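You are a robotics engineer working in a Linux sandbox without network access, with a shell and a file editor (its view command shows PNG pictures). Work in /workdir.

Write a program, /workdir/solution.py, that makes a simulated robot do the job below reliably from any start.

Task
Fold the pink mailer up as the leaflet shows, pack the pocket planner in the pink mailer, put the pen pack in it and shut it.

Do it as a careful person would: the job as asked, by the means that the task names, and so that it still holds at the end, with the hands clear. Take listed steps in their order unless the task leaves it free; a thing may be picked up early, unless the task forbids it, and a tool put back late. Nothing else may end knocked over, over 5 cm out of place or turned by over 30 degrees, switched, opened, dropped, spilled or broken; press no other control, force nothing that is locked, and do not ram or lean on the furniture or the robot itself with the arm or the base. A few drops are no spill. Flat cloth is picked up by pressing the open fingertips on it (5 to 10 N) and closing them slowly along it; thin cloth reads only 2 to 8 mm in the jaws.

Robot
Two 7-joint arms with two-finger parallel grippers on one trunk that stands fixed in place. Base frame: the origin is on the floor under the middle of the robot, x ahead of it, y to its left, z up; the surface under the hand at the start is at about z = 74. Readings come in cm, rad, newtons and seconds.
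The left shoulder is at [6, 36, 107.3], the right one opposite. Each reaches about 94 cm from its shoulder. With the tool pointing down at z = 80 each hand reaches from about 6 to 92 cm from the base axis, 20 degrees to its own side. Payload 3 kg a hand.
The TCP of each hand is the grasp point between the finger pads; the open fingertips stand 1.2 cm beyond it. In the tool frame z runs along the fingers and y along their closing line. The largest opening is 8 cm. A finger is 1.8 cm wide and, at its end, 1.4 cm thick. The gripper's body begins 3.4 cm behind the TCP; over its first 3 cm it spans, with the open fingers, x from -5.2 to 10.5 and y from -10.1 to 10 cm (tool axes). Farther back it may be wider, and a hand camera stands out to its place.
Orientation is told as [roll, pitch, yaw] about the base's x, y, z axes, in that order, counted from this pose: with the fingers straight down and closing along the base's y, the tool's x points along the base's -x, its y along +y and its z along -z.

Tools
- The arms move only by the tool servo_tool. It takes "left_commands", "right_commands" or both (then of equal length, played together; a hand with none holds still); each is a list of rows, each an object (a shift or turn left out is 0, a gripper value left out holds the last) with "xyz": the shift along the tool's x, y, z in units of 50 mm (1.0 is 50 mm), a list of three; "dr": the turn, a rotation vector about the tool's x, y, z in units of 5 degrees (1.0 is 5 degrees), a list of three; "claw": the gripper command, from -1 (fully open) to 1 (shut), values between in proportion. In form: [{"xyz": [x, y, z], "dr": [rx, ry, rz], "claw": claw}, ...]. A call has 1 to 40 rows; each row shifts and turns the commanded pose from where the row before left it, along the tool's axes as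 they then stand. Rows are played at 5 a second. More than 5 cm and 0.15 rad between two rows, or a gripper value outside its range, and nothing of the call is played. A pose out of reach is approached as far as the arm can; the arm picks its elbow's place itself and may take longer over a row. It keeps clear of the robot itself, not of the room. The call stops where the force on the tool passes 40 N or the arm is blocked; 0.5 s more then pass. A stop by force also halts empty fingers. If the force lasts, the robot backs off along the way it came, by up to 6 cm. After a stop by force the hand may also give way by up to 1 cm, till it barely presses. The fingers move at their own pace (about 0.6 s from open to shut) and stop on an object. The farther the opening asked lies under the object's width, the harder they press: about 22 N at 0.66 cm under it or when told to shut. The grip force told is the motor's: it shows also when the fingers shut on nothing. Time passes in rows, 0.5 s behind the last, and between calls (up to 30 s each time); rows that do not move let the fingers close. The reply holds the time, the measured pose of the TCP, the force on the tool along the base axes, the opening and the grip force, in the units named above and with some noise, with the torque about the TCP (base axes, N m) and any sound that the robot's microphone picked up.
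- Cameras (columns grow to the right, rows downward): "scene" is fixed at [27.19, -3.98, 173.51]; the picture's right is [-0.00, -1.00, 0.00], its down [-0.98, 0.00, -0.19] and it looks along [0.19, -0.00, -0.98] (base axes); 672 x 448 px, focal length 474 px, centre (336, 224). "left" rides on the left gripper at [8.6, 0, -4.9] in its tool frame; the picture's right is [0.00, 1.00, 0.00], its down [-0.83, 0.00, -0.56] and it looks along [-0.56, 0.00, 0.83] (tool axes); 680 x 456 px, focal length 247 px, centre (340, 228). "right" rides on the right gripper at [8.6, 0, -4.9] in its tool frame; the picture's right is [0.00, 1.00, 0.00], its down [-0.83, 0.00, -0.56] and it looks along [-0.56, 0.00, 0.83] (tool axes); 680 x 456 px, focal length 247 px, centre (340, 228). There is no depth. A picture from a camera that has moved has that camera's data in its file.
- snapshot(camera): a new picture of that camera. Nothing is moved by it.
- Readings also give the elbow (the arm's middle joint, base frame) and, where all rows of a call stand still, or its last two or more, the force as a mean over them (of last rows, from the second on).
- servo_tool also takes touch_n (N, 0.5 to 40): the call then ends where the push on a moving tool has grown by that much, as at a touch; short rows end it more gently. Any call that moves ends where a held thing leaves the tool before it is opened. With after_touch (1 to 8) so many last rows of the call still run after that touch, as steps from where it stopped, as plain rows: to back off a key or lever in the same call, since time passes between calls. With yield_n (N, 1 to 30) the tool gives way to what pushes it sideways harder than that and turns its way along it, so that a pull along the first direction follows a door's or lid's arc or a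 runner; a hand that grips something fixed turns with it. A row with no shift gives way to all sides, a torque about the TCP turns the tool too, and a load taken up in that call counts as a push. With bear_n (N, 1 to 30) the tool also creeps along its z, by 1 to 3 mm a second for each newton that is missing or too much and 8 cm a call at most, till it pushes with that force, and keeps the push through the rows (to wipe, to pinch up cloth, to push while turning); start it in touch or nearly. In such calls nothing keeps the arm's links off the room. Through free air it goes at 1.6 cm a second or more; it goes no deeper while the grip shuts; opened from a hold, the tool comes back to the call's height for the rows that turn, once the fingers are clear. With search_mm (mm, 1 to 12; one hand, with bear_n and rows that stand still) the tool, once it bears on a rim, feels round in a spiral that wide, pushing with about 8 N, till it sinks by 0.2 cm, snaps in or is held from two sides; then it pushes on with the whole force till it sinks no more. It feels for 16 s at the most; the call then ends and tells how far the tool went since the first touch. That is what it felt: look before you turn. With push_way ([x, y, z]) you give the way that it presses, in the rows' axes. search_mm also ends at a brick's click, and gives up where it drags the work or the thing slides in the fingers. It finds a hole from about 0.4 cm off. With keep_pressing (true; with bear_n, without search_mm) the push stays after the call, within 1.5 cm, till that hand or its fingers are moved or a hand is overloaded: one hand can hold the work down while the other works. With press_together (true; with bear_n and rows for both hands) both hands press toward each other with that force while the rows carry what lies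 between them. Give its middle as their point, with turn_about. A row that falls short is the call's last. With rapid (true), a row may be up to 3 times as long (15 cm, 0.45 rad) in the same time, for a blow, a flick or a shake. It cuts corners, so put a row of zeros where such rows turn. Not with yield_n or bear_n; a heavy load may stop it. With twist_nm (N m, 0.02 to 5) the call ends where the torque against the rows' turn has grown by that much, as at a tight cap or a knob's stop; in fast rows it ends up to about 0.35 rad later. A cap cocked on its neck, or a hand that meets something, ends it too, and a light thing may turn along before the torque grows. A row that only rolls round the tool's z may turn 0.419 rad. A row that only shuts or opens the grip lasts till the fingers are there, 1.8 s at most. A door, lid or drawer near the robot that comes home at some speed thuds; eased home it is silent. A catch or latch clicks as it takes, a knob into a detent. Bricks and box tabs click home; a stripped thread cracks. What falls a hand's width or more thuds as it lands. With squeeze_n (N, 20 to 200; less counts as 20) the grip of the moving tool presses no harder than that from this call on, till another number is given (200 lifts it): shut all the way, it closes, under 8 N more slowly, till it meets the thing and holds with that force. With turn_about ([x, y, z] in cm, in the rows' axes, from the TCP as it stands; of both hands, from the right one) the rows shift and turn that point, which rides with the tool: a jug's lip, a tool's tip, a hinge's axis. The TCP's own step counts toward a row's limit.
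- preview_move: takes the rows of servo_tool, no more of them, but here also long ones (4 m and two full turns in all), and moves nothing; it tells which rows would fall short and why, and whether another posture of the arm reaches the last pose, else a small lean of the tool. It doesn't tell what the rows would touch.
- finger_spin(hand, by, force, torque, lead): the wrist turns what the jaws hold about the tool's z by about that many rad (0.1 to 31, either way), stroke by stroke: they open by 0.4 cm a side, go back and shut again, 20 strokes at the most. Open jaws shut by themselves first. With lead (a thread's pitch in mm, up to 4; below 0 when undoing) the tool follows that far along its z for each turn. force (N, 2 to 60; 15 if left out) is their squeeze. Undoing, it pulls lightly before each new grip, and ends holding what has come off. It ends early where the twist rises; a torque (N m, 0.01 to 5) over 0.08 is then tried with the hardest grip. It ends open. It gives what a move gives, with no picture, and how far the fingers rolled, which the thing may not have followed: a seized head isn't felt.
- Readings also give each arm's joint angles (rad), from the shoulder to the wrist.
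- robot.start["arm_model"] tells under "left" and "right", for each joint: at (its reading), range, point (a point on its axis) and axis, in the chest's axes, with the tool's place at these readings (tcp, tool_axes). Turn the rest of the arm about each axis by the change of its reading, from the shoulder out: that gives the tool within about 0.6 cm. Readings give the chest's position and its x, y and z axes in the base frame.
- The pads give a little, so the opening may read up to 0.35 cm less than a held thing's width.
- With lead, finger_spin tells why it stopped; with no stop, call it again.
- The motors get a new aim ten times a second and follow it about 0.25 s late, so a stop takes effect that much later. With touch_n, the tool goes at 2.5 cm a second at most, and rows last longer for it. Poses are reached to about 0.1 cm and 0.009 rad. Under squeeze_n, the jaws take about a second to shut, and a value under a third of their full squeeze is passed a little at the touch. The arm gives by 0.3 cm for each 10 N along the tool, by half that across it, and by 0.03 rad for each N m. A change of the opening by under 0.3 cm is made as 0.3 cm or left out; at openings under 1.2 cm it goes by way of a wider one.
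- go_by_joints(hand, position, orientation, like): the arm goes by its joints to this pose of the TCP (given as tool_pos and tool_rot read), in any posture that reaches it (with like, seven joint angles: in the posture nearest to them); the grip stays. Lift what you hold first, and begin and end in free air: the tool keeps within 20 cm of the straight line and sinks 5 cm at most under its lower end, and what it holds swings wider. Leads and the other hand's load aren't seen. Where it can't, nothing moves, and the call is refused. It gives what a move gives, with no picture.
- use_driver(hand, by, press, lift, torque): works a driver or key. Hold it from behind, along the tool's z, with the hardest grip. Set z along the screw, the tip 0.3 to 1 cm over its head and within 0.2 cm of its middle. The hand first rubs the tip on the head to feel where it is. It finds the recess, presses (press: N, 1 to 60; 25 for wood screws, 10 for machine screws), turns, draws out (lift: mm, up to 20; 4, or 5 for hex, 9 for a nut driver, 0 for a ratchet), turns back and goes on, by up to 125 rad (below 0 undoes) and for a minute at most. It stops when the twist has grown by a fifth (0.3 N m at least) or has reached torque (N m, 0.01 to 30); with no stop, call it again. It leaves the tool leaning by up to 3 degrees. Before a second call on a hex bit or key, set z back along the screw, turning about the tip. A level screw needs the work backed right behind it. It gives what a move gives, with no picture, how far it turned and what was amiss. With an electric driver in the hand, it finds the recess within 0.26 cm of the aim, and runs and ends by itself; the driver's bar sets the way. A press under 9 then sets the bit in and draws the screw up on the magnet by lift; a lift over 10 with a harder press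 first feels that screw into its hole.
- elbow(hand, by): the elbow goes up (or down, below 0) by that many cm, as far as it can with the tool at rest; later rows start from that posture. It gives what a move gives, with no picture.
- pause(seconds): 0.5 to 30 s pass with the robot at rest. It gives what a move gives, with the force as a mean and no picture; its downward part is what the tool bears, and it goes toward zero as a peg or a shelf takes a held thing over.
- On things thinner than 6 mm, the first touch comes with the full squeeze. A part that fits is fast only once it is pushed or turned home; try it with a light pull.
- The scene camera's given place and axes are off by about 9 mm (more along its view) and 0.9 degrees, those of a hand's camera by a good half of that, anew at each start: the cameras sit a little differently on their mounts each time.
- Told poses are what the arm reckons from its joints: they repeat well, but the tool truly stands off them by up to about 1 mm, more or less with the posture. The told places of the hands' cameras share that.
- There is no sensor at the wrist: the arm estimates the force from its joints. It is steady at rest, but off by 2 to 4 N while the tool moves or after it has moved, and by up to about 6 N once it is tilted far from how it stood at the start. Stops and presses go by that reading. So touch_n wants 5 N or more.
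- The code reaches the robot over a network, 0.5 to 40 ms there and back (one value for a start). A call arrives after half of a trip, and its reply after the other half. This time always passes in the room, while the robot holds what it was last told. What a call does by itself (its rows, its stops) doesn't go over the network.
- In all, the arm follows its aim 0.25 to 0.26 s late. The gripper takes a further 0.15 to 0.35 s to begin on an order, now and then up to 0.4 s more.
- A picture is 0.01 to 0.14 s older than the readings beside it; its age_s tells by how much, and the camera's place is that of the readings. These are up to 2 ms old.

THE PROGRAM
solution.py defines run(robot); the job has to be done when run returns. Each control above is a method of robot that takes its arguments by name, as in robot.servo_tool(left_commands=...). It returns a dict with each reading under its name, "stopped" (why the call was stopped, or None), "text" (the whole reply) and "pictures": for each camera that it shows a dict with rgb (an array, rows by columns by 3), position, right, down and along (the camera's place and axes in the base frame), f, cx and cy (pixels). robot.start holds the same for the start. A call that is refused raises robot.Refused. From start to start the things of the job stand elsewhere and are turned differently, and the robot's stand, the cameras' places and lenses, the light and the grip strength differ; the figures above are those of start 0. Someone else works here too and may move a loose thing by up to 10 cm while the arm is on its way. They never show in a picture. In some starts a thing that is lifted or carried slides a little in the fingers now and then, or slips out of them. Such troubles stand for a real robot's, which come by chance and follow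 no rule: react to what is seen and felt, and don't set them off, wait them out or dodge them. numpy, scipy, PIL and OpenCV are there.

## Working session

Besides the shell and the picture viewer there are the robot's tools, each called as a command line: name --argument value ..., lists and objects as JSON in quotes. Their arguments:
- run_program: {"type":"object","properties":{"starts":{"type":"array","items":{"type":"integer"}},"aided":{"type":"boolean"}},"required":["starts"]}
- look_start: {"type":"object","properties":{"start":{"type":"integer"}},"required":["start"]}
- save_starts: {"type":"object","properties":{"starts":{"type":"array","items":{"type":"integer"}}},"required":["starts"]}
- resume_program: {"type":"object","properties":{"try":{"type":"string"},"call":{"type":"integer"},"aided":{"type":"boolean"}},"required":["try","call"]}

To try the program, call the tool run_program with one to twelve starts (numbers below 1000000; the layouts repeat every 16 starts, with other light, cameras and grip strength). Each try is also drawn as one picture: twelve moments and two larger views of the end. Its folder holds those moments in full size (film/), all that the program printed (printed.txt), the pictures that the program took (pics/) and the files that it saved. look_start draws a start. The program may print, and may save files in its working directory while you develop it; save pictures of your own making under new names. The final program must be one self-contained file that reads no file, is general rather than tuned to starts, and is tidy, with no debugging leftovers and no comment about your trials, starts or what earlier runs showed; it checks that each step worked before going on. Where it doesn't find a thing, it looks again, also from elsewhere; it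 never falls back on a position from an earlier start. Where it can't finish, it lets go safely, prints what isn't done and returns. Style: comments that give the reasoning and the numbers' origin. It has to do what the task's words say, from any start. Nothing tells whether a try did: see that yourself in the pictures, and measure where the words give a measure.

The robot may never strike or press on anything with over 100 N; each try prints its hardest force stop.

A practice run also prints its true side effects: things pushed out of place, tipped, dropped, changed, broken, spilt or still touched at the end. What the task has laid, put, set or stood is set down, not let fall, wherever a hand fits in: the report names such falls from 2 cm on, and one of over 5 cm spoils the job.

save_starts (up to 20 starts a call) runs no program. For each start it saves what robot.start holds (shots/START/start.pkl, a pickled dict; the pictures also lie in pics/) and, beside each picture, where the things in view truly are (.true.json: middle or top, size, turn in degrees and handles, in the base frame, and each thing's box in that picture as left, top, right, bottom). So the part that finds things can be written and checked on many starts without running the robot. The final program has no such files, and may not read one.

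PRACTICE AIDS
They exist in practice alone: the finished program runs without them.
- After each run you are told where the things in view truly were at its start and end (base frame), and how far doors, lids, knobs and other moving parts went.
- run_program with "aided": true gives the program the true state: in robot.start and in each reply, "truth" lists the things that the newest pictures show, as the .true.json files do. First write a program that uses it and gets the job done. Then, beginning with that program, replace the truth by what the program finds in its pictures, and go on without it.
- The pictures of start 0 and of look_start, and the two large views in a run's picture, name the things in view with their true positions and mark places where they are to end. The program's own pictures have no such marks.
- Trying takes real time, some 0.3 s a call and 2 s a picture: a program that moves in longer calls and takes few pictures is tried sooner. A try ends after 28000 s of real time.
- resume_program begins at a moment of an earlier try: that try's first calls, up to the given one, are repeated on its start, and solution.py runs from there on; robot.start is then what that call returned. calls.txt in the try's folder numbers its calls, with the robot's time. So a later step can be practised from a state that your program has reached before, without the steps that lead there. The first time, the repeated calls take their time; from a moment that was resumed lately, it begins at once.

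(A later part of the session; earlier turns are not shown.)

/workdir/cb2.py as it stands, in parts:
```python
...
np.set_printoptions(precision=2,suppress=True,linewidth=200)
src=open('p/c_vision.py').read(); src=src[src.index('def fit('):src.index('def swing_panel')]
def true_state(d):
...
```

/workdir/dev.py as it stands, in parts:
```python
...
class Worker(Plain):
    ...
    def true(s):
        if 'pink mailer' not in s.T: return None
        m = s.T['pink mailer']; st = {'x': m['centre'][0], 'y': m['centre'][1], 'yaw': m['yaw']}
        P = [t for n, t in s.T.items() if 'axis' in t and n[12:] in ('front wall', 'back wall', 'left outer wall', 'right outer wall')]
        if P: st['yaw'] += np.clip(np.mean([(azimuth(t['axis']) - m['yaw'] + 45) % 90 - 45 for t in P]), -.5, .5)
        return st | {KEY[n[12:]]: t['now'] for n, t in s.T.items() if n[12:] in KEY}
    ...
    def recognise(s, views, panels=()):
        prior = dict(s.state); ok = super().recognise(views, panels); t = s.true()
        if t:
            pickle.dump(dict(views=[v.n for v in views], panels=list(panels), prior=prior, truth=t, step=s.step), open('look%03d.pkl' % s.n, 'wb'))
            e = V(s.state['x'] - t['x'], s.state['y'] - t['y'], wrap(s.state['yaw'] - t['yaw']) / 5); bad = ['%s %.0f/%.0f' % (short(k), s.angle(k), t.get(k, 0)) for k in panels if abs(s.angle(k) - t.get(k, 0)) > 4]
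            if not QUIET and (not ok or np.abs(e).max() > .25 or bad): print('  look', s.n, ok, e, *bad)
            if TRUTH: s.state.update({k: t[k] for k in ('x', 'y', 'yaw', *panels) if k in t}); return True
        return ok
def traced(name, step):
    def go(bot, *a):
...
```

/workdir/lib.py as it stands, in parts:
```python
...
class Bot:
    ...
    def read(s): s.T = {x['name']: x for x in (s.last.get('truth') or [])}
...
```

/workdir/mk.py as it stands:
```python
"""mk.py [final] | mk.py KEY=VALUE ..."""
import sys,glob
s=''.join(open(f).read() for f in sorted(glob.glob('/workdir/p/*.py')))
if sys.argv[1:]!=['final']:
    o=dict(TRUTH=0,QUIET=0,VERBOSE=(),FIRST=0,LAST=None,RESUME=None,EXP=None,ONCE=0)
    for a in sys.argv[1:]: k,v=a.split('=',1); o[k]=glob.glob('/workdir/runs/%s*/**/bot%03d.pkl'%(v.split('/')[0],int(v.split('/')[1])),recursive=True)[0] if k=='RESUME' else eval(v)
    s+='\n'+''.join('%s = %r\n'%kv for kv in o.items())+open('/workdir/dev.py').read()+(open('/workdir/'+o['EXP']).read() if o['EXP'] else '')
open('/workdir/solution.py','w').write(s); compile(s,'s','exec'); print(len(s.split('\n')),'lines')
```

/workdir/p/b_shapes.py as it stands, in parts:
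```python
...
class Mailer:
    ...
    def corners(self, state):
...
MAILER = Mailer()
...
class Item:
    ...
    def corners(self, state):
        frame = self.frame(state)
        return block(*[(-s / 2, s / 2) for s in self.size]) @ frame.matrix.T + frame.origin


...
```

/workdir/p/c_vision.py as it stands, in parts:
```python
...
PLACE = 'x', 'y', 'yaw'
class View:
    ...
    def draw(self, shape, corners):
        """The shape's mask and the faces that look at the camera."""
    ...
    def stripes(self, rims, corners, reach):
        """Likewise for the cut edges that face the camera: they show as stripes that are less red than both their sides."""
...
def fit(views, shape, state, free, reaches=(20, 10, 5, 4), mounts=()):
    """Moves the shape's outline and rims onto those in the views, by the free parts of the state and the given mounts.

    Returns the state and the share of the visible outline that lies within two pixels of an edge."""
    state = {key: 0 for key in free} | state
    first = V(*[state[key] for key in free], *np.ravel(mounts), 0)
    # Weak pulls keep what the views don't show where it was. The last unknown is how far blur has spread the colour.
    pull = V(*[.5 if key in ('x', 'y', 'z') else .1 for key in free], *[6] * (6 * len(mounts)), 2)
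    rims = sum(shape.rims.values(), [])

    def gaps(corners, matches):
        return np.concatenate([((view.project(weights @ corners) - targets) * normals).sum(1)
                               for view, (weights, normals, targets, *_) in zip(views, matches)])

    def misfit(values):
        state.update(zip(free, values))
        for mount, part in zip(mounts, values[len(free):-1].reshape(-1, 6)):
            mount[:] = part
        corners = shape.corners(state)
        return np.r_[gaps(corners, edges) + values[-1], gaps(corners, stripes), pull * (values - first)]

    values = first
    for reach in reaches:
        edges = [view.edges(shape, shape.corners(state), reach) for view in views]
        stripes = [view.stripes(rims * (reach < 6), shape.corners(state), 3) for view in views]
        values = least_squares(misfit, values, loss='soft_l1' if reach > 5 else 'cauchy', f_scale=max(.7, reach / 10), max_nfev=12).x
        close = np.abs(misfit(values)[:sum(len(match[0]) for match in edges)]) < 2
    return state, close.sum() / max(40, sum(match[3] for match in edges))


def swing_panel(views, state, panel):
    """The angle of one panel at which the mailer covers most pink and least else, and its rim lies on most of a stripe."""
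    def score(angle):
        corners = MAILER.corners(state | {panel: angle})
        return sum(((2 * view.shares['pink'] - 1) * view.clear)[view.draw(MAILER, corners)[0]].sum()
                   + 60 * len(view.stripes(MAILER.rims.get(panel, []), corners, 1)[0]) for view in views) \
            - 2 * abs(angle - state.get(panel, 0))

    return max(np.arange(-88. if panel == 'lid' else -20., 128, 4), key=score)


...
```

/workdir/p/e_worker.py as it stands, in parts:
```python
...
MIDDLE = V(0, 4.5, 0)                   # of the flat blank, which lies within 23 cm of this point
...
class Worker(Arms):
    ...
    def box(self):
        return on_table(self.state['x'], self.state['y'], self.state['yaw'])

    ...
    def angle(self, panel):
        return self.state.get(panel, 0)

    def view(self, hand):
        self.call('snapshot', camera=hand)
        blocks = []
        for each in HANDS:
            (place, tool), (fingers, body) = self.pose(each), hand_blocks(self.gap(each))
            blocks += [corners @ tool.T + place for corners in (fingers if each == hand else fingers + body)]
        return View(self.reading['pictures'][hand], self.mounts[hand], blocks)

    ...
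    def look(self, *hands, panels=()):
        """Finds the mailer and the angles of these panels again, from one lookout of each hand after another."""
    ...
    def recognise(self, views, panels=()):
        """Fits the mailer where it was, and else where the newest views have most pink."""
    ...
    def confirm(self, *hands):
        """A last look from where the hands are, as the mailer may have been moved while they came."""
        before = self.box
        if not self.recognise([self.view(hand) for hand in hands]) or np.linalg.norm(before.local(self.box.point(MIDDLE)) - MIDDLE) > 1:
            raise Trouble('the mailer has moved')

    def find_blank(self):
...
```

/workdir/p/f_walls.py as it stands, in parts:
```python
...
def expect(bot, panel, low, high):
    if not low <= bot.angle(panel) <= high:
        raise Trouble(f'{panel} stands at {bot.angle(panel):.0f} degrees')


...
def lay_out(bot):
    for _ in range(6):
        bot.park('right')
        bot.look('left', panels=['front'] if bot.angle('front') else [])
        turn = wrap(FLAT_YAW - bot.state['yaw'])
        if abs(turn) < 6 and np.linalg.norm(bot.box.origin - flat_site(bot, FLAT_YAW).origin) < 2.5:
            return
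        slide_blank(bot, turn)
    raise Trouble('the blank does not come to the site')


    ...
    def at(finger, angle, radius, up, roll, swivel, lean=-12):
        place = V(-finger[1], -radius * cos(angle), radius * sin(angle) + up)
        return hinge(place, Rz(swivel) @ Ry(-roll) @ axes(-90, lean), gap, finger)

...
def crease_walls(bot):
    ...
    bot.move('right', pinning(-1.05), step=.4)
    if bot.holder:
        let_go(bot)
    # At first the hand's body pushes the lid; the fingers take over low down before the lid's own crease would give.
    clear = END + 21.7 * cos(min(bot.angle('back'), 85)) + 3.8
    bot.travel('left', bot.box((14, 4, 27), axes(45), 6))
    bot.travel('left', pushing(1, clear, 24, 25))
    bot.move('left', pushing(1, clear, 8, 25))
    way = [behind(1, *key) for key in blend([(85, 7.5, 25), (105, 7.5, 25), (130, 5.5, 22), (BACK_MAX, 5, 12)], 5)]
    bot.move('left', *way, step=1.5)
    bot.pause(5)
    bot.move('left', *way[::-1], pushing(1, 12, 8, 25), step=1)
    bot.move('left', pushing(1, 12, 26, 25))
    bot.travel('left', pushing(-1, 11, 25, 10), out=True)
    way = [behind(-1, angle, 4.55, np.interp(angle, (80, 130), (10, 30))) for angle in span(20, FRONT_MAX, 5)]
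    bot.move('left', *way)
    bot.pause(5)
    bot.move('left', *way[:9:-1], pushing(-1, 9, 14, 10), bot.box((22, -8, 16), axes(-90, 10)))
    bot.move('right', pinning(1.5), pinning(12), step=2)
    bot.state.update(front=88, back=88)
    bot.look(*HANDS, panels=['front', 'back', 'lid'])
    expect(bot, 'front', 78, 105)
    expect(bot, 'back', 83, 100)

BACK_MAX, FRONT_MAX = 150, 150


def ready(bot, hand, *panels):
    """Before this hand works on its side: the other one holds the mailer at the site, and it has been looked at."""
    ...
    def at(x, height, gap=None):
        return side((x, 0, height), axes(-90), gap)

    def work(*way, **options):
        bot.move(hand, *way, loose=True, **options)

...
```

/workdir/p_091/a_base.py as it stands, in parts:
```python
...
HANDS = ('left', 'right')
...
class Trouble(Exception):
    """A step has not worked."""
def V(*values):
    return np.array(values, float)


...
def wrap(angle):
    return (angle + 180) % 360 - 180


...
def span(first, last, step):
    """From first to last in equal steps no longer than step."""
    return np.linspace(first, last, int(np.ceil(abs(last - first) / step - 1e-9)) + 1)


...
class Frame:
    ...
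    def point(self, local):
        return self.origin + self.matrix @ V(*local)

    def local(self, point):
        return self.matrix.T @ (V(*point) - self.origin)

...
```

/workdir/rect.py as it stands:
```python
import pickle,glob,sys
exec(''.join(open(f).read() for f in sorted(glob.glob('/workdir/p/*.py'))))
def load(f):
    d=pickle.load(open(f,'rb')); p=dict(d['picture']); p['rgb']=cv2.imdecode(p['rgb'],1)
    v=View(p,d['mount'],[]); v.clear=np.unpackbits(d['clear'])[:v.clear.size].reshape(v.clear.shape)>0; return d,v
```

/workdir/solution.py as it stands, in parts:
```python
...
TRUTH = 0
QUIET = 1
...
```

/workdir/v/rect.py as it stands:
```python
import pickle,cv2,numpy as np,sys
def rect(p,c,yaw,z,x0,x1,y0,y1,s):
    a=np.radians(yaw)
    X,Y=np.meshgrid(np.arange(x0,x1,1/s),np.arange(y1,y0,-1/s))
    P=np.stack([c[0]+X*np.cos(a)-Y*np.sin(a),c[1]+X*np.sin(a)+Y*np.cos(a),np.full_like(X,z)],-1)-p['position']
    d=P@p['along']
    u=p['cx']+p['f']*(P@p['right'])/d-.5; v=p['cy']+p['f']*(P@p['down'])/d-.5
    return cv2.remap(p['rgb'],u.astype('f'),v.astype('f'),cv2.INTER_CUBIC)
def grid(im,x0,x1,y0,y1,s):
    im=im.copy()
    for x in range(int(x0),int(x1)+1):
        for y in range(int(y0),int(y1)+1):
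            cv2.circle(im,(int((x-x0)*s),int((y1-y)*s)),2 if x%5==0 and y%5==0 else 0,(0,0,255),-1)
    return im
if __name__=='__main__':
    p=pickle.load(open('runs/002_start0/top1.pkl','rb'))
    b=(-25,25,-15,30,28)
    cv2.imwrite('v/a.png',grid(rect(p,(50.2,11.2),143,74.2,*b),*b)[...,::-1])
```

```bash
cd /workdir && cat p/g_lid.py; cat ev.py; cat gh.py
```

```text
# ---------------------------------------------------------------- wings and tuck

def on_lid(lid, radius, off=0):
    """Point on the lid, off toward its outer face."""
    return V(0, END - radius * sin(lid) + off * cos(lid), RIM + radius * cos(lid) + off * sin(lid))


def on_tuck(lid, tuck, radius, off=0):
    angle = lid + tuck
    return on_lid(lid, LID) + V(0, off * cos(angle) - radius * sin(angle), radius * cos(angle) + off * sin(angle))


def set_for_packing(bot):
    """The box goes nearer to the tray, where the right hand has room on all sides of it."""
    take_hold(bot, 'left')
    bot.park('right')
    carry(bot, (site(bot, 21)[0], 5), PACK_YAW)
    let_go(bot)


def start_wings(bot):
    """Both hands pinch a wing. While one turns its wing in, the other one keeps the lid from giving way."""
    def at(hand, angle, gap=None, out=0):
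        tool = Rz(-angle) @ axes(0, 45)
        return bot.side(hand)(V(WING_X + 3.4 * cos(angle), END - 3.4 * sin(angle), 12.3) - out * tool[:, 2], tool, gap)

    bot.look(*HANDS, panels=['lid', *WINGS])
    for hand in HANDS:
        bot.travel(hand, at(hand, 0, 4, 10), out=True)
    bot.confirm(*HANDS)
    bot.go({hand: [at(hand, 0)] for hand in HANDS})
    bot.go({hand: [at(hand, 0, 0)] for hand in HANDS}, hold=3)
    for hand, back in zip(HANDS, (45, 60)):     # the left hand makes room for the right one's turn
        check_board(bot, hand)
        bot.move(hand, *[at(hand, angle) for angle in span(0, 110, 7)])
        bot.pause(3)
        bot.move(hand, *[at(hand, angle) for angle in span(110, back, 7)])
    bot.move('left', *[at('left', angle) for angle in span(45, 60, 7)])
    bot.go({hand: [at(hand, 60, 2.5)] for hand in HANDS}, hold=2, loose=True)
    bot.go({hand: [at(hand, 60, 2.5, 6), at(hand, 30, 2.5, 12)] for hand in HANDS})
    bot.state.update({wing: 60 for wing in WINGS})


def crease_wings(bot):
    """Each hand then closes on its wing and the lid's back, and so bends the wing far enough to stay square."""
    def squeezing(angle):
        radius = np.interp(angle, (80, 100, 120), (3.8, 3.2, 3.8))
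        front = END - radius * sin(angle) + HALF * cos(angle) + np.interp(angle, (70, 100), (1.4, 0))
        rear = front + 4.2 if angle <= 100 else np.interp(angle, (100, 115), (6.4, 5.55))
        return V(WING_X + radius * cos(angle) + HALF * sin(angle) + .38, (front + rear) / 2, 11.5), rear - front

    def both(angles, shift=V(0, 0, 0)):
        return {hand: [bot.side(hand)(place + shift, axes(0, 65), gap) for place, gap in map(squeezing, angles)] for hand in HANDS}

    bot.look(*HANDS, panels=['lid', *WINGS])
    away = both([40], V(8, 0, 4))
    for hand in HANDS:
        bot.travel(hand, away[hand][0], out=True)
    bot.confirm(*HANDS)
    bot.go(both([40, *span(45, 100, 7)]))
    bot.go(both(span(103, 120, 3)), loose=True)
    bot.go(both(span(123, 148, 3)), hold=2, loose=True)
    bot.pause(4)
    bot.go(both(span(144, 70, 4)), loose=True)
    bot.go(away)
    bot.state.update({wing: 88 for wing in WINGS})
    bot.look(*HANDS, panels=['lid', 'tuck', *WINGS])
    for wing in WINGS:
        expect(bot, wing, 78, 110)


WINGS = ('wing', 1), ('wing', -1)


def pin(bot):
    """The left hand presses on its side wall with 24 N, leaning out of the lid's way."""
    def at(up, out=0):
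        return bot.box((SIDE + .13 + out, 0, RIM + .05 + up), axes(0, 44), 6.2)

    bot.travel('left', at(7, 8), out=True)
    bot.confirm('left')
    bot.move('left', at(.8))
    free, depth = bot.load('left'), .3
    for _ in range(3):
        bot.move('left', at(-depth), step=.3, hold=3)
        missing = 24 - (bot.load('left') - free)
        if missing < 4:
            break
        depth += min(missing, 18) / 32
    if missing > 12:
        raise Trouble('the left hand has missed the side wall')


def unpin(bot):
    bot.move('left', bot.shifted('left', 2), bot.box((18, 3, 18), axes(0, 44)), step=2.5)


def fold_tuck(bot):
    """The right hand pinches the tuck and turns it in, while it takes the lid back. So the lid stays open for packing."""
    def at(lid, tuck, gap=None, out=0):
        return bot.side('right')(on_tuck(lid, tuck, 2.2 + out) + V(1.5, 0, 0), Rx(lid + tuck) @ axes(0), gap)

    bot.look(*HANDS, panels=['lid', 'tuck'])
    first = bot.angle('lid'), bot.angle('tuck')
    pin(bot)
    bot.travel('right', at(*first, 4, 8), out=True)
    bot.move('right', at(*first))
    pinch(bot, 'right')
    bot.move('right', *[at(*key) for key in blend([first, (-45, 50), (-90, 118)], 5)])
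    bot.pause(3)
    bot.move('right', *[at(*key) for key in blend([(-90, 118), (-52, 68)], 5)])
    bot.move('right', at(-52, 68, 3), hold=2, loose=True)
    bot.move('right', at(-52, 68, 3, 9))
    unpin(bot)
    bot.state.update(lid=-51, tuck=66)
    bot.look(*HANDS, panels=['lid', 'tuck'])
    expect(bot, 'tuck', 50, 85)
    expect(bot, 'lid', -70, -35)


# ---------------------------------------------------------------- packing

def pack(bot, item, grip, place, pitch, roll):
    """The hand is wider than the box. It takes the item near one end, grip from its middle, and holds it in with this
    pitch and roll, so that the item is let go with its lowest corner just above what it is to lie on."""
    def holding(frame, up=0, gap=None, back=0):
        return frame((-grip, 0, .5 * sin(pitch) - .1), axes(180, pitch), gap) if not up else \
            holding(Frame(frame.origin + V(0, 0, up) - back * bot.box.matrix[:, 0], frame.matrix), gap=gap)

    width = item.size[1]
    bot.look('left', panels=['lid'])
    state = bot.find_item(item)
    lying = min((item.frame(state | {'yaw': state['yaw'] + turn}) for turn in (0, 180)), key=lambda frame: twist('right', holding(frame)))
    bot.travel('right', holding(lying, 14, min(8, width + 2.2)))
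    bot.move('right', holding(lying, 2), holding(lying), step=2)
    bot.move('right', holding(lying, gap=0), hold=4)
    if abs(bot.gap('right') - width) > .5:
        raise Trouble(f'the {item.name} is not in the hand')
    bot.move('right', holding(lying, 2), holding(lying, 16), step=2.5)
    inside = bot.box.child(place, Ry(pitch) @ Rx(roll))
    bot.travel('right', holding(inside, 13, back=2), out=True)
    bot.move('right', holding(inside, 6))
    bot.move('right', holding(inside, 2), holding(inside), step=.8)
    bot.move('right', holding(inside, gap=width + .7), hold=4, loose=True)
    bot.move('right', holding(inside, 3), holding(inside, 14, back=2), step=2)


# ---------------------------------------------------------------- shutting

def raise_lid(bot):
    """A finger behind the lid bends it forward, so that it rests leaning a little over the box."""
    def at(lid, up=0):
        place = on_lid(lid, 8.28, HALF) if lid > 0 else on_lid(lid, LID) + V(0, HALF, -np.interp(lid, (-50, 0), (1.2, 2.2)))
        return bot.side('right')(place + V(3, 0, up), axes(-90, np.interp(lid, (-30, -10), (-12, 0))), 0, -TOE)

    bot.look(*HANDS, panels=['lid', 'tuck'])
    first = bot.angle('lid') - 17
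    pin(bot)
    bot.travel('right', at(first, 12), out=True)
    bot.move('right', *[at(lid) for lid in span(first, 62, 7.5)])
    bot.pause(3)
    bot.move('right', *[at(lid) for lid in span(62, 10, 7.5)], at(10, 7), bot.side('right')((8, -8, 22), axes(-90)))
    unpin(bot)
    bot.state['lid'] = 22
    bot.look(*HANDS, panels=['lid', 'tuck'])
    expect(bot, 'lid', 10, 40)


def shut(bot):
    """The right hand comes down astride lid and tuck. Its front finger bends the tuck under and steers it in behind the
    front wall; its rear finger then presses the lid home. The left hand backs the box against the push."""
    def backing(out, up=0):
        return bot.box((2.6, END + HALF + out, 5.1 + up), axes(90, 38), 8, TOE)

    def steering(lid, tuck, up=0):
        place = on_tuck(lid, tuck, np.interp(tuck, (90, 115), (4, 3.2)) if lid < 55 else 3.2, HALF)
        below = (on_lid(lid, 0, HALF) - place) @ V(0, cos(lid), sin(lid))
        tilt = max(4, np.degrees(np.arcsin(min(1, below / gap))) - lid)     # keeps the rear finger above the lid
        return bot.side('right')(place + V(2.5, 0, up), Rx(tilt) @ axes(0), gap, V(0, gap / 2, 0))

    def pressing(lid, radius, up=0):
        tool = Rx(np.interp(lid, (68, 80), (3, 0))) @ axes(0)
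        return bot.side('right')(on_lid(lid, radius, HALF) + V(2.5, 0, up), tool, None, V(0, -gap / 2, 0))

    gap, lid, tuck = 5.5, bot.angle('lid'), bot.angle('tuck')
    bot.travel('left', backing(4, 12), out=True)
    bot.move('left', backing(1.5))
    bot.move('left', backing(0), step=.6)
    bot.travel('right', steering(lid, tuck, 8), out=True)
    bot.move('right', steering(lid, tuck, 2))
    keys = [(lid, tuck - 6), (lid, tuck), (lid + 14, 80), (lid + 18, 90), (45, 105), (52, 117)]
    bot.move('right', *[steering(*key) for key in blend(keys, 4)], hold=2)
    bot.move('right', *[steering(*key) for key in blend([(52, 117), (62, 115), (68, 107)], 2)])
    bot.move('right', pressing(68, 5.5), pressing(72, 8.6), step=1, turn=4.6)
    bot.move('right', *[pressing(angle, 8.6) for angle in span(74, 92, 3)], hold=2)
    bot.pause(5)
    bot.move('right', pressing(90, 8.6, 1), pressing(90, 8.6, 2), pressing(90, 14, 12))
    bot.move('left', backing(2), backing(4, 10))
    bot.state.update(lid=90, tuck=90)
    bot.look(*HANDS, panels=['lid'])
    expect(bot, 'lid', 86, 95)
"""ev.py MODE runs... : replays the looks"""
exec(open('rect.py').read())
import time,os
np.set_printoptions(precision=2,suppress=True,linewidth=200)
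rng=np.random.default_rng(1)
def short(k): return k[0].upper() if isinstance(k, str) else {'front ear': 'f', 'back ear': 'b', 'outer': 'O', 'top': 'T', 'inner': 'I', 'wing': 'W'}[k[0]] + '+-'[k[1] < 0]
mode=sys.argv[1]
for f in sorted(sum((glob.glob('runs/%s*/look*.pkl'%r) for r in sys.argv[2:]),[])):
    L=pickle.load(open(f,'rb')); vs=[load(os.path.dirname(f)+'/view%03d.pkl'%n)[1] for n in L['views']]; t=L['prior']|L['truth']
    b=Worker.__new__(Worker); b.state=dict(L['prior'])
    if 'm' in mode:
        if not L['panels']: continue
        a=rng.uniform(0,360); r=rng.uniform(2,10); b.state['x']+=r*cos(a); b.state['y']+=r*sin(a); b.state['yaw']+=rng.uniform(-25,25)
    if 'p' in mode:
        if not L['panels']: continue
        k=L['panels'][rng.integers(len(L['panels']))]; b.state[k]=b.state.get(k,0)+rng.choice([-1,1])*rng.uniform(20,50)
    t0=time.time(); ok=b.recognise(vs,L['panels']); e=V(b.state['x']-t['x'],b.state['y']-t['y'],wrap(b.state['yaw']-t['yaw']))
    bad=[k for k in L['panels'] if abs(b.state.get(k,0)-t.get(k,0))>3.5]
    if 'q' not in mode or b.agreement<.8 or np.abs(e/V(1,1,5)).max()>.25 or bad:
        print(f[5:17],f[-7:-4],L['step'][:18],len(vs),'%.2f'%b.agreement,e,*['%s %.0f/%.0f'%(short(k),b.state.get(k,0),t.get(k,0)) for k in bad],'%.1fs'%(time.time()-t0))
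"""ghost run of the final modules over layouts"""
import sys,glob,json,pickle,kin
for f in sorted(glob.glob('p/*.py')): exec(open(f).read())
np.set_printoptions(precision=1,suppress=True,linewidth=200)
class Gh:
    class Refused(Exception): pass
    def __init__(s,i,shift=(0,0,0)):
        st=pickle.load(open(f'shots/{i}/start.pkl','rb')); s.T={}
        for c in ('left','right','scene'):
            for t in json.load(open(f'shots/{i}/pics/000_{c}.true.json'))['things']: s.T[t['name']]=t
        m=s.T['pink mailer']; s.blank=V(*m['centre'][:2],m['yaw'])+shift
        a,b=s.T['pocket planner'],s.T['pen pack']; s.tray=Frame((*(V(*a['centre'])+b['centre'])[:2]/2,74),Rz(a['yaw']-2))
        s.arm={h:kin.Arm(h) for h in HANDS}; s.q={h:V(*st[h+'_joint angles']) for h in HANDS}; s.cmd={h:s.arm[h].fk(s.q[h])[:2] for h in HANDS}; s.gap={h:8 for h in HANDS}
        s.w={}; s.start=s.reply()|{'arm_model':st['arm_model']}; s.leaf=s.T.get('mailer leaflet',{'centre':[DEPTH[i]+9.5]})['centre'][0]-9.5; s.prev=None; s.n=0; s.bot=None
    def reply(s):
        r={'stopped':None,'text':'','chest position':[0,0,107.3],'chest axes':np.eye(3)}
        for h,(p,R) in s.cmd.items(): r.update({h+'_tool_pos':list(p),h+'_tool_rot':list(Rotation.from_matrix(R@DOWN).as_euler('xyz')),h+'_wrist_force':[0,0,0],h+'_finger_gap':max(.27,s.gap[h]),h+'_joint angles':list(s.q[h]),h+'_elbow':list(s.arm[h].fk(s.q[h])[2][3])})
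        return r
    def worst(s,k,v,lim):
        if v<lim and v<s.w.get(k,(99,))[0]: s.w[k]=round(float(v),1),s.n
    def check(s,ik=True):
        K={}
        for h in HANDS:
            if ik: s.q[h],e=s.arm[h].ik(*s.cmd[h],s.q[h],20); s.worst(h[0]+'!',-e*30,-.1)
            K[h]=s.arm[h].fk(s.q[h]); m=np.minimum(s.q[h]-s.arm[h].lim[:,0],s.arm[h].lim[:,1]-s.q[h]); s.worst(h[0]+'j'+str(m.argmin()+1),m.min(),.08)
            c,r=kin.balls(K[h],-OWN[h]); hp=kin.HP@K[h][1].T+K[h][0]; P=np.vstack([c,hp]); r=np.r_[r,0*hp[:,0]]
            u=V(19,26)/32.2; d=P[:,[0,2]]-(s.leaf,74); t=np.clip(d@u,0,32.2); dist=np.linalg.norm(d-t[:,None]*u,axis=1)*np.where((d[:,0]>d[:,1]*19/26)&(d[:,1]<26),-1,1)
            s.worst(h[0]+'-leaf',(dist-r).min(),3)
            l=(P-s.tray.origin)@s.tray.matrix; s.worst(h[0]+'-tray',(np.linalg.norm(np.maximum(np.abs(l)-(8.5,11.5,1.2),0),axis=1)-r).min(),2)
            s.worst(h[0]+'-wall',(P[:,1]-r).min()+48,1)
            if s.bot and s.bot.state and s.bot.angle('back')>45 and not (s.bot.angle('back')<75 and s.bot.holder is None and s.cmd['left'][0][0]<54):
                C=MAILER.corners(s.bot.state|({} if s.bot.holder else {'back':89})); Q=np.vstack([np.linspace(C[a],C[b],5) for f in MAILER.faces[::2] for a,b in zip(f,np.roll(f,1))])
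                D=kin.cdist(c,Q)-kin.balls(K[h],-OWN[h])[1][:,None]; a_,b_=np.unravel_index(D.argmin(),D.shape); s.worst(h[0]+'arm-box',D.min(),1.5)
                if D.min()<0 and 'V' in sys.argv: print('   ',s.n,h,'ball',a_,s.bot.box.local(c[a_]),'pt',s.bot.box.local(Q[b_]),'%.1f'%D.min(),s.q[h])
                if not ik: s.worst(h[0]+'travel-box',kin.cdist(hp,Q).min() if s.mover==h else 9,2)
        s.worst('elbow',K['right'][2][3][1],-41.5); a,hh,t=kin.clearance(K['left'],K['right']); s.worst('arms',a,2.5); s.worst('hands',hh,2); s.worst('table',t,2)
        tips=[s.cmd[h][0]+TIP*s.cmd[h][1][:,2] for h in HANDS]
        if max(t[2] for t in tips)<74.15:
            if s.prev is not None:
                da=wrap(azimuth(tips[0]-tips[1])-azimuth(s.prev[0]-s.prev[1])); p=tips[0]+Rz(da)@(V(*s.blank[:2],0)-s.prev[0]); s.blank=V(*p[:2],s.blank[2]+da)
                C=MAILER.corners(dict(zip(('x','y','yaw'),s.blank))); l=(C-s.tray.origin)@s.tray.matrix
                s.worst('blank-tray',np.linalg.norm(np.maximum(np.abs(l[:,:2])-(8.5,11.5),0),axis=1).min(),1.5); s.worst('blank-leaf',s.leaf-C[:,0].max(),2)
            s.prev=tips
        else: s.prev=None
    def servo_tool(s,left_commands=None,right_commands=None,**kw):
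        C={h:c for h,c in (('left',left_commands),('right',right_commands)) if c}; n=len(next(iter(C.values()))); s.n+=1
        for i in range(n):
            for h in C:
                p,R=s.cmd[h]; row=C[h][i]; s.cmd[h]=(p+R@np.array(row.get('xyz',[0,0,0]))*5,R@turned(np.array(row.get('dr',[0,0,0]))*5))
                if 'claw' in row: s.gap[h]=4*(1-row['claw'])
                assert 0<=s.gap[h]<=8
            if row and (i%2==0 or i==n-1): s.check()
        return s.reply()
    def go_by_joints(s,hand,position,orientation,like):
        p,R=V(*position),Rotation.from_euler('xyz',orientation).as_matrix()@DOWN; q0=s.q[hand]; q1,e=s.arm[hand].ik(p,R,V(*like)); s.n+=1; s.worst(hand[0]+'!!',-e*30,-.1); s.mover=hand
        for t in span(0,1,.15/max(.15,np.abs(q1-q0).max())): s.q[hand]=q0+(q1-q0)*t; s.cmd[hand]=s.arm[hand].fk(s.q[hand])[:2]; s.check(False)
        s.cmd[hand]=p,R; return s.reply()
    def elbow(s,hand,by): return kin._elbow2(s,hand,by)
    def pause(s,seconds): return s.reply()
DEPTH=[74,88,78,92,86,90,84,90,82,90,99,76,90,92,80,92]
class W(Worker):
    def view(s,h): return None
    def recognise(s,views,panels=()):
        if not s.angle('front'): s.state.update(zip(('x','y','yaw'),s.robot.blank))
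        return True
    def find_blank(s): s.travel('left',watch(WORLD,(55,10,0),180,8,40)); s.recognise([])
    def calibrate(s):
      for h in HANDS:
        for shot in ((0, 24, 14), (0, 24, -14), (50, 35), (0, 52), (-50, 35)): s.travel(h,s.over_blank(h,*shot))
        s.park(h)
    def find_item(s,item):
        s.travel('right',watch(WORLD,(56,-28,0),210,15,34)); t=s.robot.T[item.name]; s.item=item
        return dict(zip('xyz',t['centre']),yaw=t['yaw'])
    def gap(s,h): return s.item.size[1] if s.packing and h=='right' and s.robot.gap[h]==0 else super().gap(h)
    def load(s,h): s.k=getattr(s,'k',0)+1; return 24*(s.k%2==0)
    packing=False
def latch_side(bot,hand,side):
    bot.move(hand,side((8.5,0,1),axes(-90),2.3),side((8.5,0,9),axes(-90))); bot.travel(hand, side((21,-5,16), axes(-90))); bot.state.update({(panel, OWN[hand]): 90 for panel in ('outer', 'top', 'inner')},back=89)
if __name__=='__main__':
  for i in eval(sys.argv[1]):
    G=Gh(i); free_depth=lambda v: G.leaf; bot=G.bot=W(G)
    for name,step,*a in STEPS[:int(sys.argv[2])]:
        bot.packing=step is pack; n0=G.n; step(bot,*a)
        if G.w: print(i,name,'%d-%d'%(n0,G.n),' '.join('%s:%g@%d'%(k,*v) for k,v in G.w.items())); G.w={}
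    print(i,'calls',G.n,flush=True)
```

```bash
cd /workdir && cat rect.py ov.py ov2.py tile.py; ls runs | tail -12; python ev.py n 091_start13
```

```text
import pickle,glob,sys
exec(''.join(open(f).read() for f in sorted(glob.glob('/workdir/p/*.py'))))
def load(f):
    d=pickle.load(open(f,'rb')); p=dict(d['picture']); p['rgb']=cv2.imdecode(p['rgb'],1)
    v=View(p,d['mount'],[]); v.clear=np.unpackbits(d['clear'])[:v.clear.size].reshape(v.clear.shape)>0; return d,v
"""ov.py RUN n n n ... : views with the true outline"""
import sys
exec(open('rect.py').read().split("if __name__")[0])
d=glob.glob('runs/%s*'%sys.argv[1])[0]; ims=[]
for n in sys.argv[2:]:
    D,v=load(d+'/view%03d.pkl'%int(n)); C=MAILER.corners(D['truth']); P=v.project(C); im=v.picture['rgb'].copy()
    c=(P.min(0)+P.max(0))/2; x0=int(np.clip(c[0]-200,0,280)); y0=int(np.clip(c[1]-130,0,196))
    im=cv2.resize(im[y0:y0+260,x0:x0+400],None,fx=1.6,fy=1.6,interpolation=cv2.INTER_CUBIC); cv2.putText(im,n+D['hand'],(5,20),0,.7,(255,255,0),2); ims.append(im)
while len(ims)%2: ims.append(0*ims[0])
cv2.imwrite('v/a.png',np.vstack([np.hstack(ims[i:i+2]) for i in range(0,len(ims),2)])[...,::-1])
"""ov2.py RUN n n : residual arrows (x6) of the true state"""
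exec(open('rect.py').read())
d=glob.glob('runs/%s*'%sys.argv[1])[0]; ims=[]
for n in sys.argv[2:]:
    D,v=load(d+'/view%03d.pkl'%int(n)); t=D['prior']|D['truth']; C=MAILER.corners(t); P=v.project(C); im=v.picture['rgb'].copy(); K=2.2
    im=cv2.resize(im,None,fx=K,fy=K,interpolation=cv2.INTER_CUBIC)
    for m,col in ((v.edges(MAILER,C,5),(0,255,0)),(v.stripes(sum(MAILER.rims.values(),[]),C,3),(0,80,255))):
        p=v.project(m[0]@C); g=((m[2]-p)*m[1]).sum(1)
        for a,nr,x in zip(p,m[1],g):
            A=(a+.5)*K; cv2.line(im,tuple(A.astype(int)),tuple((A+nr*x*K*5).astype(int)),col,1); cv2.circle(im,tuple(A.astype(int)),1,(0,0,0),-1)
    c=(P.min(0)+P.max(0))/2; x0=int(np.clip(c[0]-150,0,380)*K); ims.append(im[:900,x0:x0+660]); print(n,D['mount'].round(2))
cv2.imwrite('v/a.png',np.hstack(ims)[...,::-1])
import cv2,glob,numpy as np,sys
def tile(fs,name='/workdir/v/a.png',cols=2,s=1):
    im=[cv2.imread(x) if isinstance(x,str) else x for x in fs]
    im=[cv2.resize(i,(int(680*s),int(456*s)),interpolation=cv2.INTER_AREA) for i in im]; im+=[im[0]*0]*(-len(im)%cols)
    cv2.imwrite(name,np.vstack([np.hstack(im[i:i+cols]) for i in range(0,len(im),cols)]))
if __name__=='__main__':
    d=sorted(glob.glob('/workdir/runs/%s*'%sys.argv[1]))[-1]; f=sorted(glob.glob(d+'/pics/*.png'),key=lambda x:int(x.split('/')[-1].split('_')[0]))
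    f=eval(sys.argv[2]); print([x.split('/')[-1] for x in f]); tile(f,cols=int(sys.argv[3]) if len(sys.argv)>3 else 2,s=float(sys.argv[4]) if len(sys.argv)>4 else 1)
090_start13
091_start13
092_start13
093_start13
094_start13
095_start13
096_start1
096_start10
096_start3
096_start4
096_start6
096_start9
091_start13/ 162 folding the left b 2 0.79 [0.01 0.06 0.35] B 82/86 L 6/1 2.9s
091_start13/ 169 folding the left b 1 0.93 [-0.27 -0.11 -0.63] 0.4s
091_start13/ 177 folding the left b 1 0.95 [-0.21 -0.19 -0.46] 0.4s
091_start13/ 179 folding the left f 1 0.93 [-0.23 -0.21 -0.41] 0.4s
091_start13/ 186 folding the left f 1 0.97 [-0.16 -0.22 -0.57] 0.5s
091_start13/ 188 folding the right  1 0.96 [-0.04 -0.2  -0.1 ] F 83/90 0.6s
091_start13/ 198 folding the right  1 0.97 [-0.07  0.1   1.26] 0.6s
091_start13/ 206 folding the right  1 0.97 [-0.05  0.01  1.11] b- 173/88 0.6s
091_start13/ 208 folding the right  1 0.98 [-0.08  0.15  1.18] 0.6s
091_start13/ 215 folding the right  1 0.82 [-0.08  0.27  1.18] 0.6s
091_start13/ 217 folding the left s 1 0.96 [-0.    0.3   0.97] F 84/90 L 4/1 0.6s
091_start13/ 227 folding the left s 1 0.96 [-0.16 -0.24 -0.68] 0.5s
091_start13/ 257 folding the right  1 0.96 [-0.24 -0.05 -0.97] F 85/90 0.6s
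091_start13/ 267 folding the right  1 0.97 [-0.13  0.31  1.32] 0.5s
091_start13/ 301 bending the wings 2 0.83 [-0.12  0.09  0.41] 1.0s
091_start13/ 307 bending the wings 2 0.71 [-0.07  0.06  0.74] 1.4s
091_start13/ 324 creasing the wings 2 0.82 [-0.12  0.01 -0.05] 1.0s
091_start13/ 330 creasing the wings 2 0.64 [0. 0. 0.] 1.3s
091_start13/ 342 creasing the wings 2 0.84 [-0.09  0.02  0.41] 1.0s
091_start13/ 346 folding the tuck 2 0.82 [-0.08  0.02  0.36] 0.6s
091_start13/ 349 folding the tuck 1 0.74 [-0.24 -0.46 -0.19] 0.5s
091_start13/ 369 folding the tuck 2 0.84 [-0.06  0.09  0.32] 0.7s
091_start13/ 371 packing the pocket 1 0.95 [-0.13 -0.05 -0.53] 0.3s
091_start13/ 385 packing the pen pa 1 0.96 [-0.13 -0.03 -0.52] 0.4s
091_start13/ 407 raising the lid 2 0.84 [-0.05  0.1   0.47] 0.6s
091_start13/ 410 raising the lid 1 0.83 [-0.18 -0.38 -0.31] 0.2s
091_start13/ 426 raising the lid 2 0.83 [-0.11  0.07  0.82] 0.6s
091_start13/ 446 shutting the lid 2 0.78 [-0.07  0.05  0.44] L 137/91 1.4s
```

```bash
cd /workdir && cat > t10.py <<'E'
exec(open('rect.py').read())
import os
np.set_printoptions(precision=2,suppress=True,linewidth=200)
f=glob.glob('runs/%s*/look%s.pkl'%(sys.argv[1],sys.argv[2]))[0]
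L=pickle.load(open(f,'rb')); vs=[load(os.path.dirname(f)+'/view%03d.pkl'%n)[1] for n in L['views']]; t=L['prior']|L['truth']
print(L['views'],L['panels'],L['prior'],L['truth'])
state = fit(vs, MAILER, L['prior'], PLACE, (20, 10, 5))[0]
for panel in L['panels']:
    state[panel]=swing_panel(vs,state,panel); print(panel,state[panel],t.get(panel))
    if str(panel)==sys.argv[3]:
      for a in range(-20,150,8):
        c=MAILER.corners(state|{panel:a})
        print(a,[(int(((2 * v.shares['pink'] - 1) * v.clear)[v.draw(MAILER, c)[0]].sum()),len(v.stripes(MAILER.rims.get(panel, []), c, 1)[0])) for v in vs])
print(fit(vs, MAILER, state, (*PLACE, *L['panels']), (10, 5, 4)))
E
python t10.py 091 206 "('back ear', -1)"; python ov.py 091 206 446 445 330
```

```text
[206] ['back', 'lid', ('back ear', -1)] {'x': 54.7, 'y': 15.0, 'yaw': np.float64(98.0490617016745), 'back': 77.5, 'lid': 0.7, ('back ear', -1): 90, 'front': 90, ('front ear', 1): 90.2, ('back ear', 1): 86.1} {'x': 54.7, 'y': 15.0, 'yaw': np.float64(98.0490617016745), ('wing', -1): 0.1, ('wing', 1): 0.2, 'tuck': 0.3, ('front ear', 1): 90.1, ('front ear', -1): -1.2, 'lid': 0.7, ('inner', -1): 0.2, ('inner', 1): -0.1, ('back ear', -1): 88.2, ('top', -1): -0.3, ('back ear', 1): 86.0, ('top', 1): 0.1, 'front': 89.7, ('outer', -1): 0.2, 'back': 77.7, ('outer', 1): 0.0}
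back 76.0 77.7
lid 4.0 0.7
('back ear', -1) 92.0 88.2
-20 [(25467, 0)]
-12 [(25531, 0)]
-4 [(25706, 0)]
4 [(25948, 0)]
12 [(26188, 0)]
20 [(26410, 0)]
28 [(26597, 0)]
36 [(26759, 0)]
44 [(26846, 0)]
52 [(26812, 0)]
60 [(26812, 0)]
68 [(26812, 0)]
76 [(26812, 0)]
84 [(26812, 0)]
92 [(26812, 13)]
100 [(26829, 4)]
108 [(26829, 3)]
116 [(26843, 2)]
124 [(26843, 2)]
132 [(26843, 1)]
140 [(26843, 1)]
148 [(26843, 1)]
({'x': np.float64(54.654651183343816), 'y': np.float64(15.012246660940495), 'yaw': np.float64(99.15721063015906), 'back': np.float64(77.42863951125914), 'lid': np.float64(1.0012777461055091), ('back ear', -1): np.float64(172.69730818980142), 'front': 90, ('front ear', 1): 90.2, ('back ear', 1): 86.1}, np.float64(0.9666666666666667))
```

View /workdir/v/a.png

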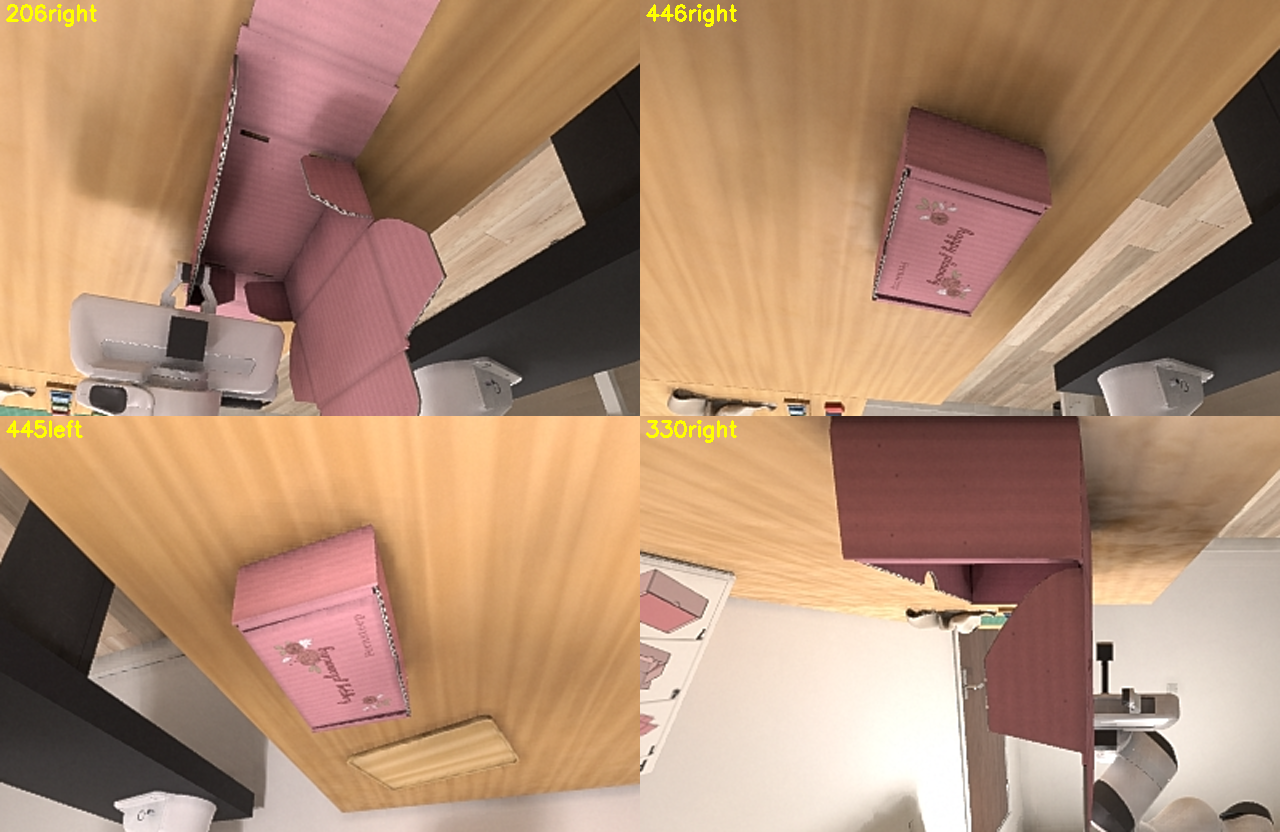

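```bash
cd /workdir && python - <<'E'
import re
def sub(f,a,b,n=1):
    s=open(f).read(); assert s.count(a)>=1,(f,a); open(f,'w').write(s.replace(a,b) if n==0 else s.replace(a,b,n))
c='p/c_vision.py'
sub(c,"""    rims = sum(shape.rims.values(), [])
""","""    play = V(*[8 if key in MAILER.panels else np.inf for key in free], *[np.inf] * (6 * len(mounts) + 1))
    rims = sum(shape.rims.values(), [])
""")
sub(c,"""        values = least_squares(misfit, values, loss='soft_l1' if reach > 5 else 'cauchy', f_scale=max(.7, reach / 10), max_nfev=12).x
""","""        values = least_squares(misfit, values, bounds=(first - play, first + play), max_nfev=12,
                               loss='soft_l1' if reach > 5 else 'cauchy', f_scale=max(.7, reach / 10)).x
""")
sub(c,"""    return max(np.arange(-88. if panel == 'lid' else -20., 128, 4), key=score)""","""    return max(np.arange(-88., 93, 4) if panel == 'lid' else np.arange(-20., 128, 4), key=score)""")
e='p/e_worker.py'
sub(e,"""        before = self.box
        if not self.recognise([self.view(hand) for hand in hands]) or np.linalg.norm(before.local(self.box.point(MIDDLE)) - MIDDLE) > 1:
            raise Trouble('the mailer has moved')
""","""        state, self.agreement = fit([self.view(hand) for hand in hands], MAILER, self.state, PLACE, (10, 5, 4))
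        if self.agreement < .5 or np.abs(MAILER.corners(state) - MAILER.corners(self.state)).max() > 1.2:
            raise Trouble('the mailer has moved')
        if self.angle('back') < 45:     # such close views are good enough for the flat blank only
            self.state = state
""")
f='p/f_walls.py'
sub(f,"(BACK_MAX, 5, 12)","(150, 5, 12)"); sub(f,"span(20, FRONT_MAX, 5)","span(20, 150, 5)"); sub(f,"""BACK_MAX, FRONT_MAX = 150, 150


""","")
sub(f,"""    for _ in range(6):
        work(at(8.3, 2.2, 1.5), at(middle, 2.2, .9), step=.15, hold=4)
        work(at(middle, .7), step=.3, hold=5)
        work(at(middle, .7, 1.6), hold=3)
        work(at(middle, .6), hold=3)
""","""    for low in (.9, .8, *[.7] * 7):
        work(at(8.3, 2.2, 1.5), at(middle, 2.2, .9), step=.15, hold=4)
        work(at(middle, low), step=.3, hold=5)
        work(at(middle, low, 1.6), hold=3)
        work(at(middle, low - .1), hold=3)
""")
g='p/g_lid.py'
sub(g,"""    bot.look(*HANDS, panels=['lid'])
    expect(bot, 'lid', 86, 95)""","""    bot.look(*HANDS, panels=['lid', 'tuck'])
    expect(bot, 'lid', 86, 100)
    expect(bot, 'tuck', 80, 135)""")
d='dev.py'
sub(d,"""            if TRUTH: s.state.update({k: t[k] for k in ('x', 'y', 'yaw', *panels) if k in t}); return True
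        return ok
""","""            if TRUTH == 1 or TRUTH == 2 and (not ok or np.abs(e).max() > .6 or any(abs(s.angle(k) - t.get(k, 0)) > 9 for k in panels)):
                if TRUTH == 2: print('  OVERRIDE', s.n, ok, '%.2f' % s.agreement, e, *bad)
                s.state.update({k: t[k] for k in ('x', 'y', 'yaw', *panels) if k in t}); return True
        return ok
    def confirm(s, *hands):
        try: super().confirm(*hands)
        finally:
            t = s.true()
            if t:
                e = V(s.state['x'] - t['x'], s.state['y'] - t['y'], wrap(s.state['yaw'] - t['yaw']) / 5)
                if s.agreement < .62 or not QUIET and np.abs(e).max() > .25: print('  confirm', s.n, '%.2f' % s.agreement, e)
                if TRUTH == 1: s.state.update({k: t[k] for k in ('x', 'y', 'yaw')})
""")
E
python ev.py nq 091_start13; python gh.py "range(16)" 1
```

```text
091_start13/ 162 folding the left b 2 0.79 [0.01 0.06 0.35] B 82/86 L 6/1 2.8s
091_start13/ 169 folding the left b 1 0.93 [-0.27 -0.11 -0.63] 0.4s
091_start13/ 188 folding the right  1 0.96 [-0.04 -0.2  -0.1 ] F 83/90 0.4s
091_start13/ 198 folding the right  1 0.97 [-0.07  0.1   1.26] 0.4s
091_start13/ 206 folding the right  1 0.96 [-0.05  0.04  1.08] b- 93/88 0.4s
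091_start13/ 215 folding the right  1 0.95 [-0.1   0.28  1.22] 0.4s
091_start13/ 217 folding the left s 1 0.96 [-0.    0.3   0.97] F 84/90 L 4/1 0.4s
091_start13/ 257 folding the right  1 0.96 [-0.24 -0.05 -0.97] F 85/90 0.4s
091_start13/ 267 folding the right  1 0.97 [-0.13  0.31  1.32] 0.3s
091_start13/ 307 bending the wings 2 0.71 [-0.07  0.06  0.74] 1.0s
091_start13/ 330 creasing the wings 2 0.64 [0. 0. 0.] 0.9s
091_start13/ 349 folding the tuck 1 0.74 [-0.24 -0.46 -0.19] 0.4s
091_start13/ 410 raising the lid 1 0.83 [-0.18 -0.38 -0.31] 0.2s
091_start13/ 446 shutting the lid 2 0.82 [-0.05  0.    0.4 ] L 84/91 0.4s
0 calls 18
1 calls 17
2 calls 18
3 calls 17
4 calls 18
5 calls 17
6 calls 17
7 calls 17
8 calls 18
9 calls 17
10 calls 18
11 calls 19
12 calls 18
13 calls 18
14 calls 23
15 finding the things 0-18 r-wall:-4.2@1
15 calls 18
```

```bash
cd /workdir && python mk.py TRUTH=2 QUIET=1
```

```text
1419 lines
```

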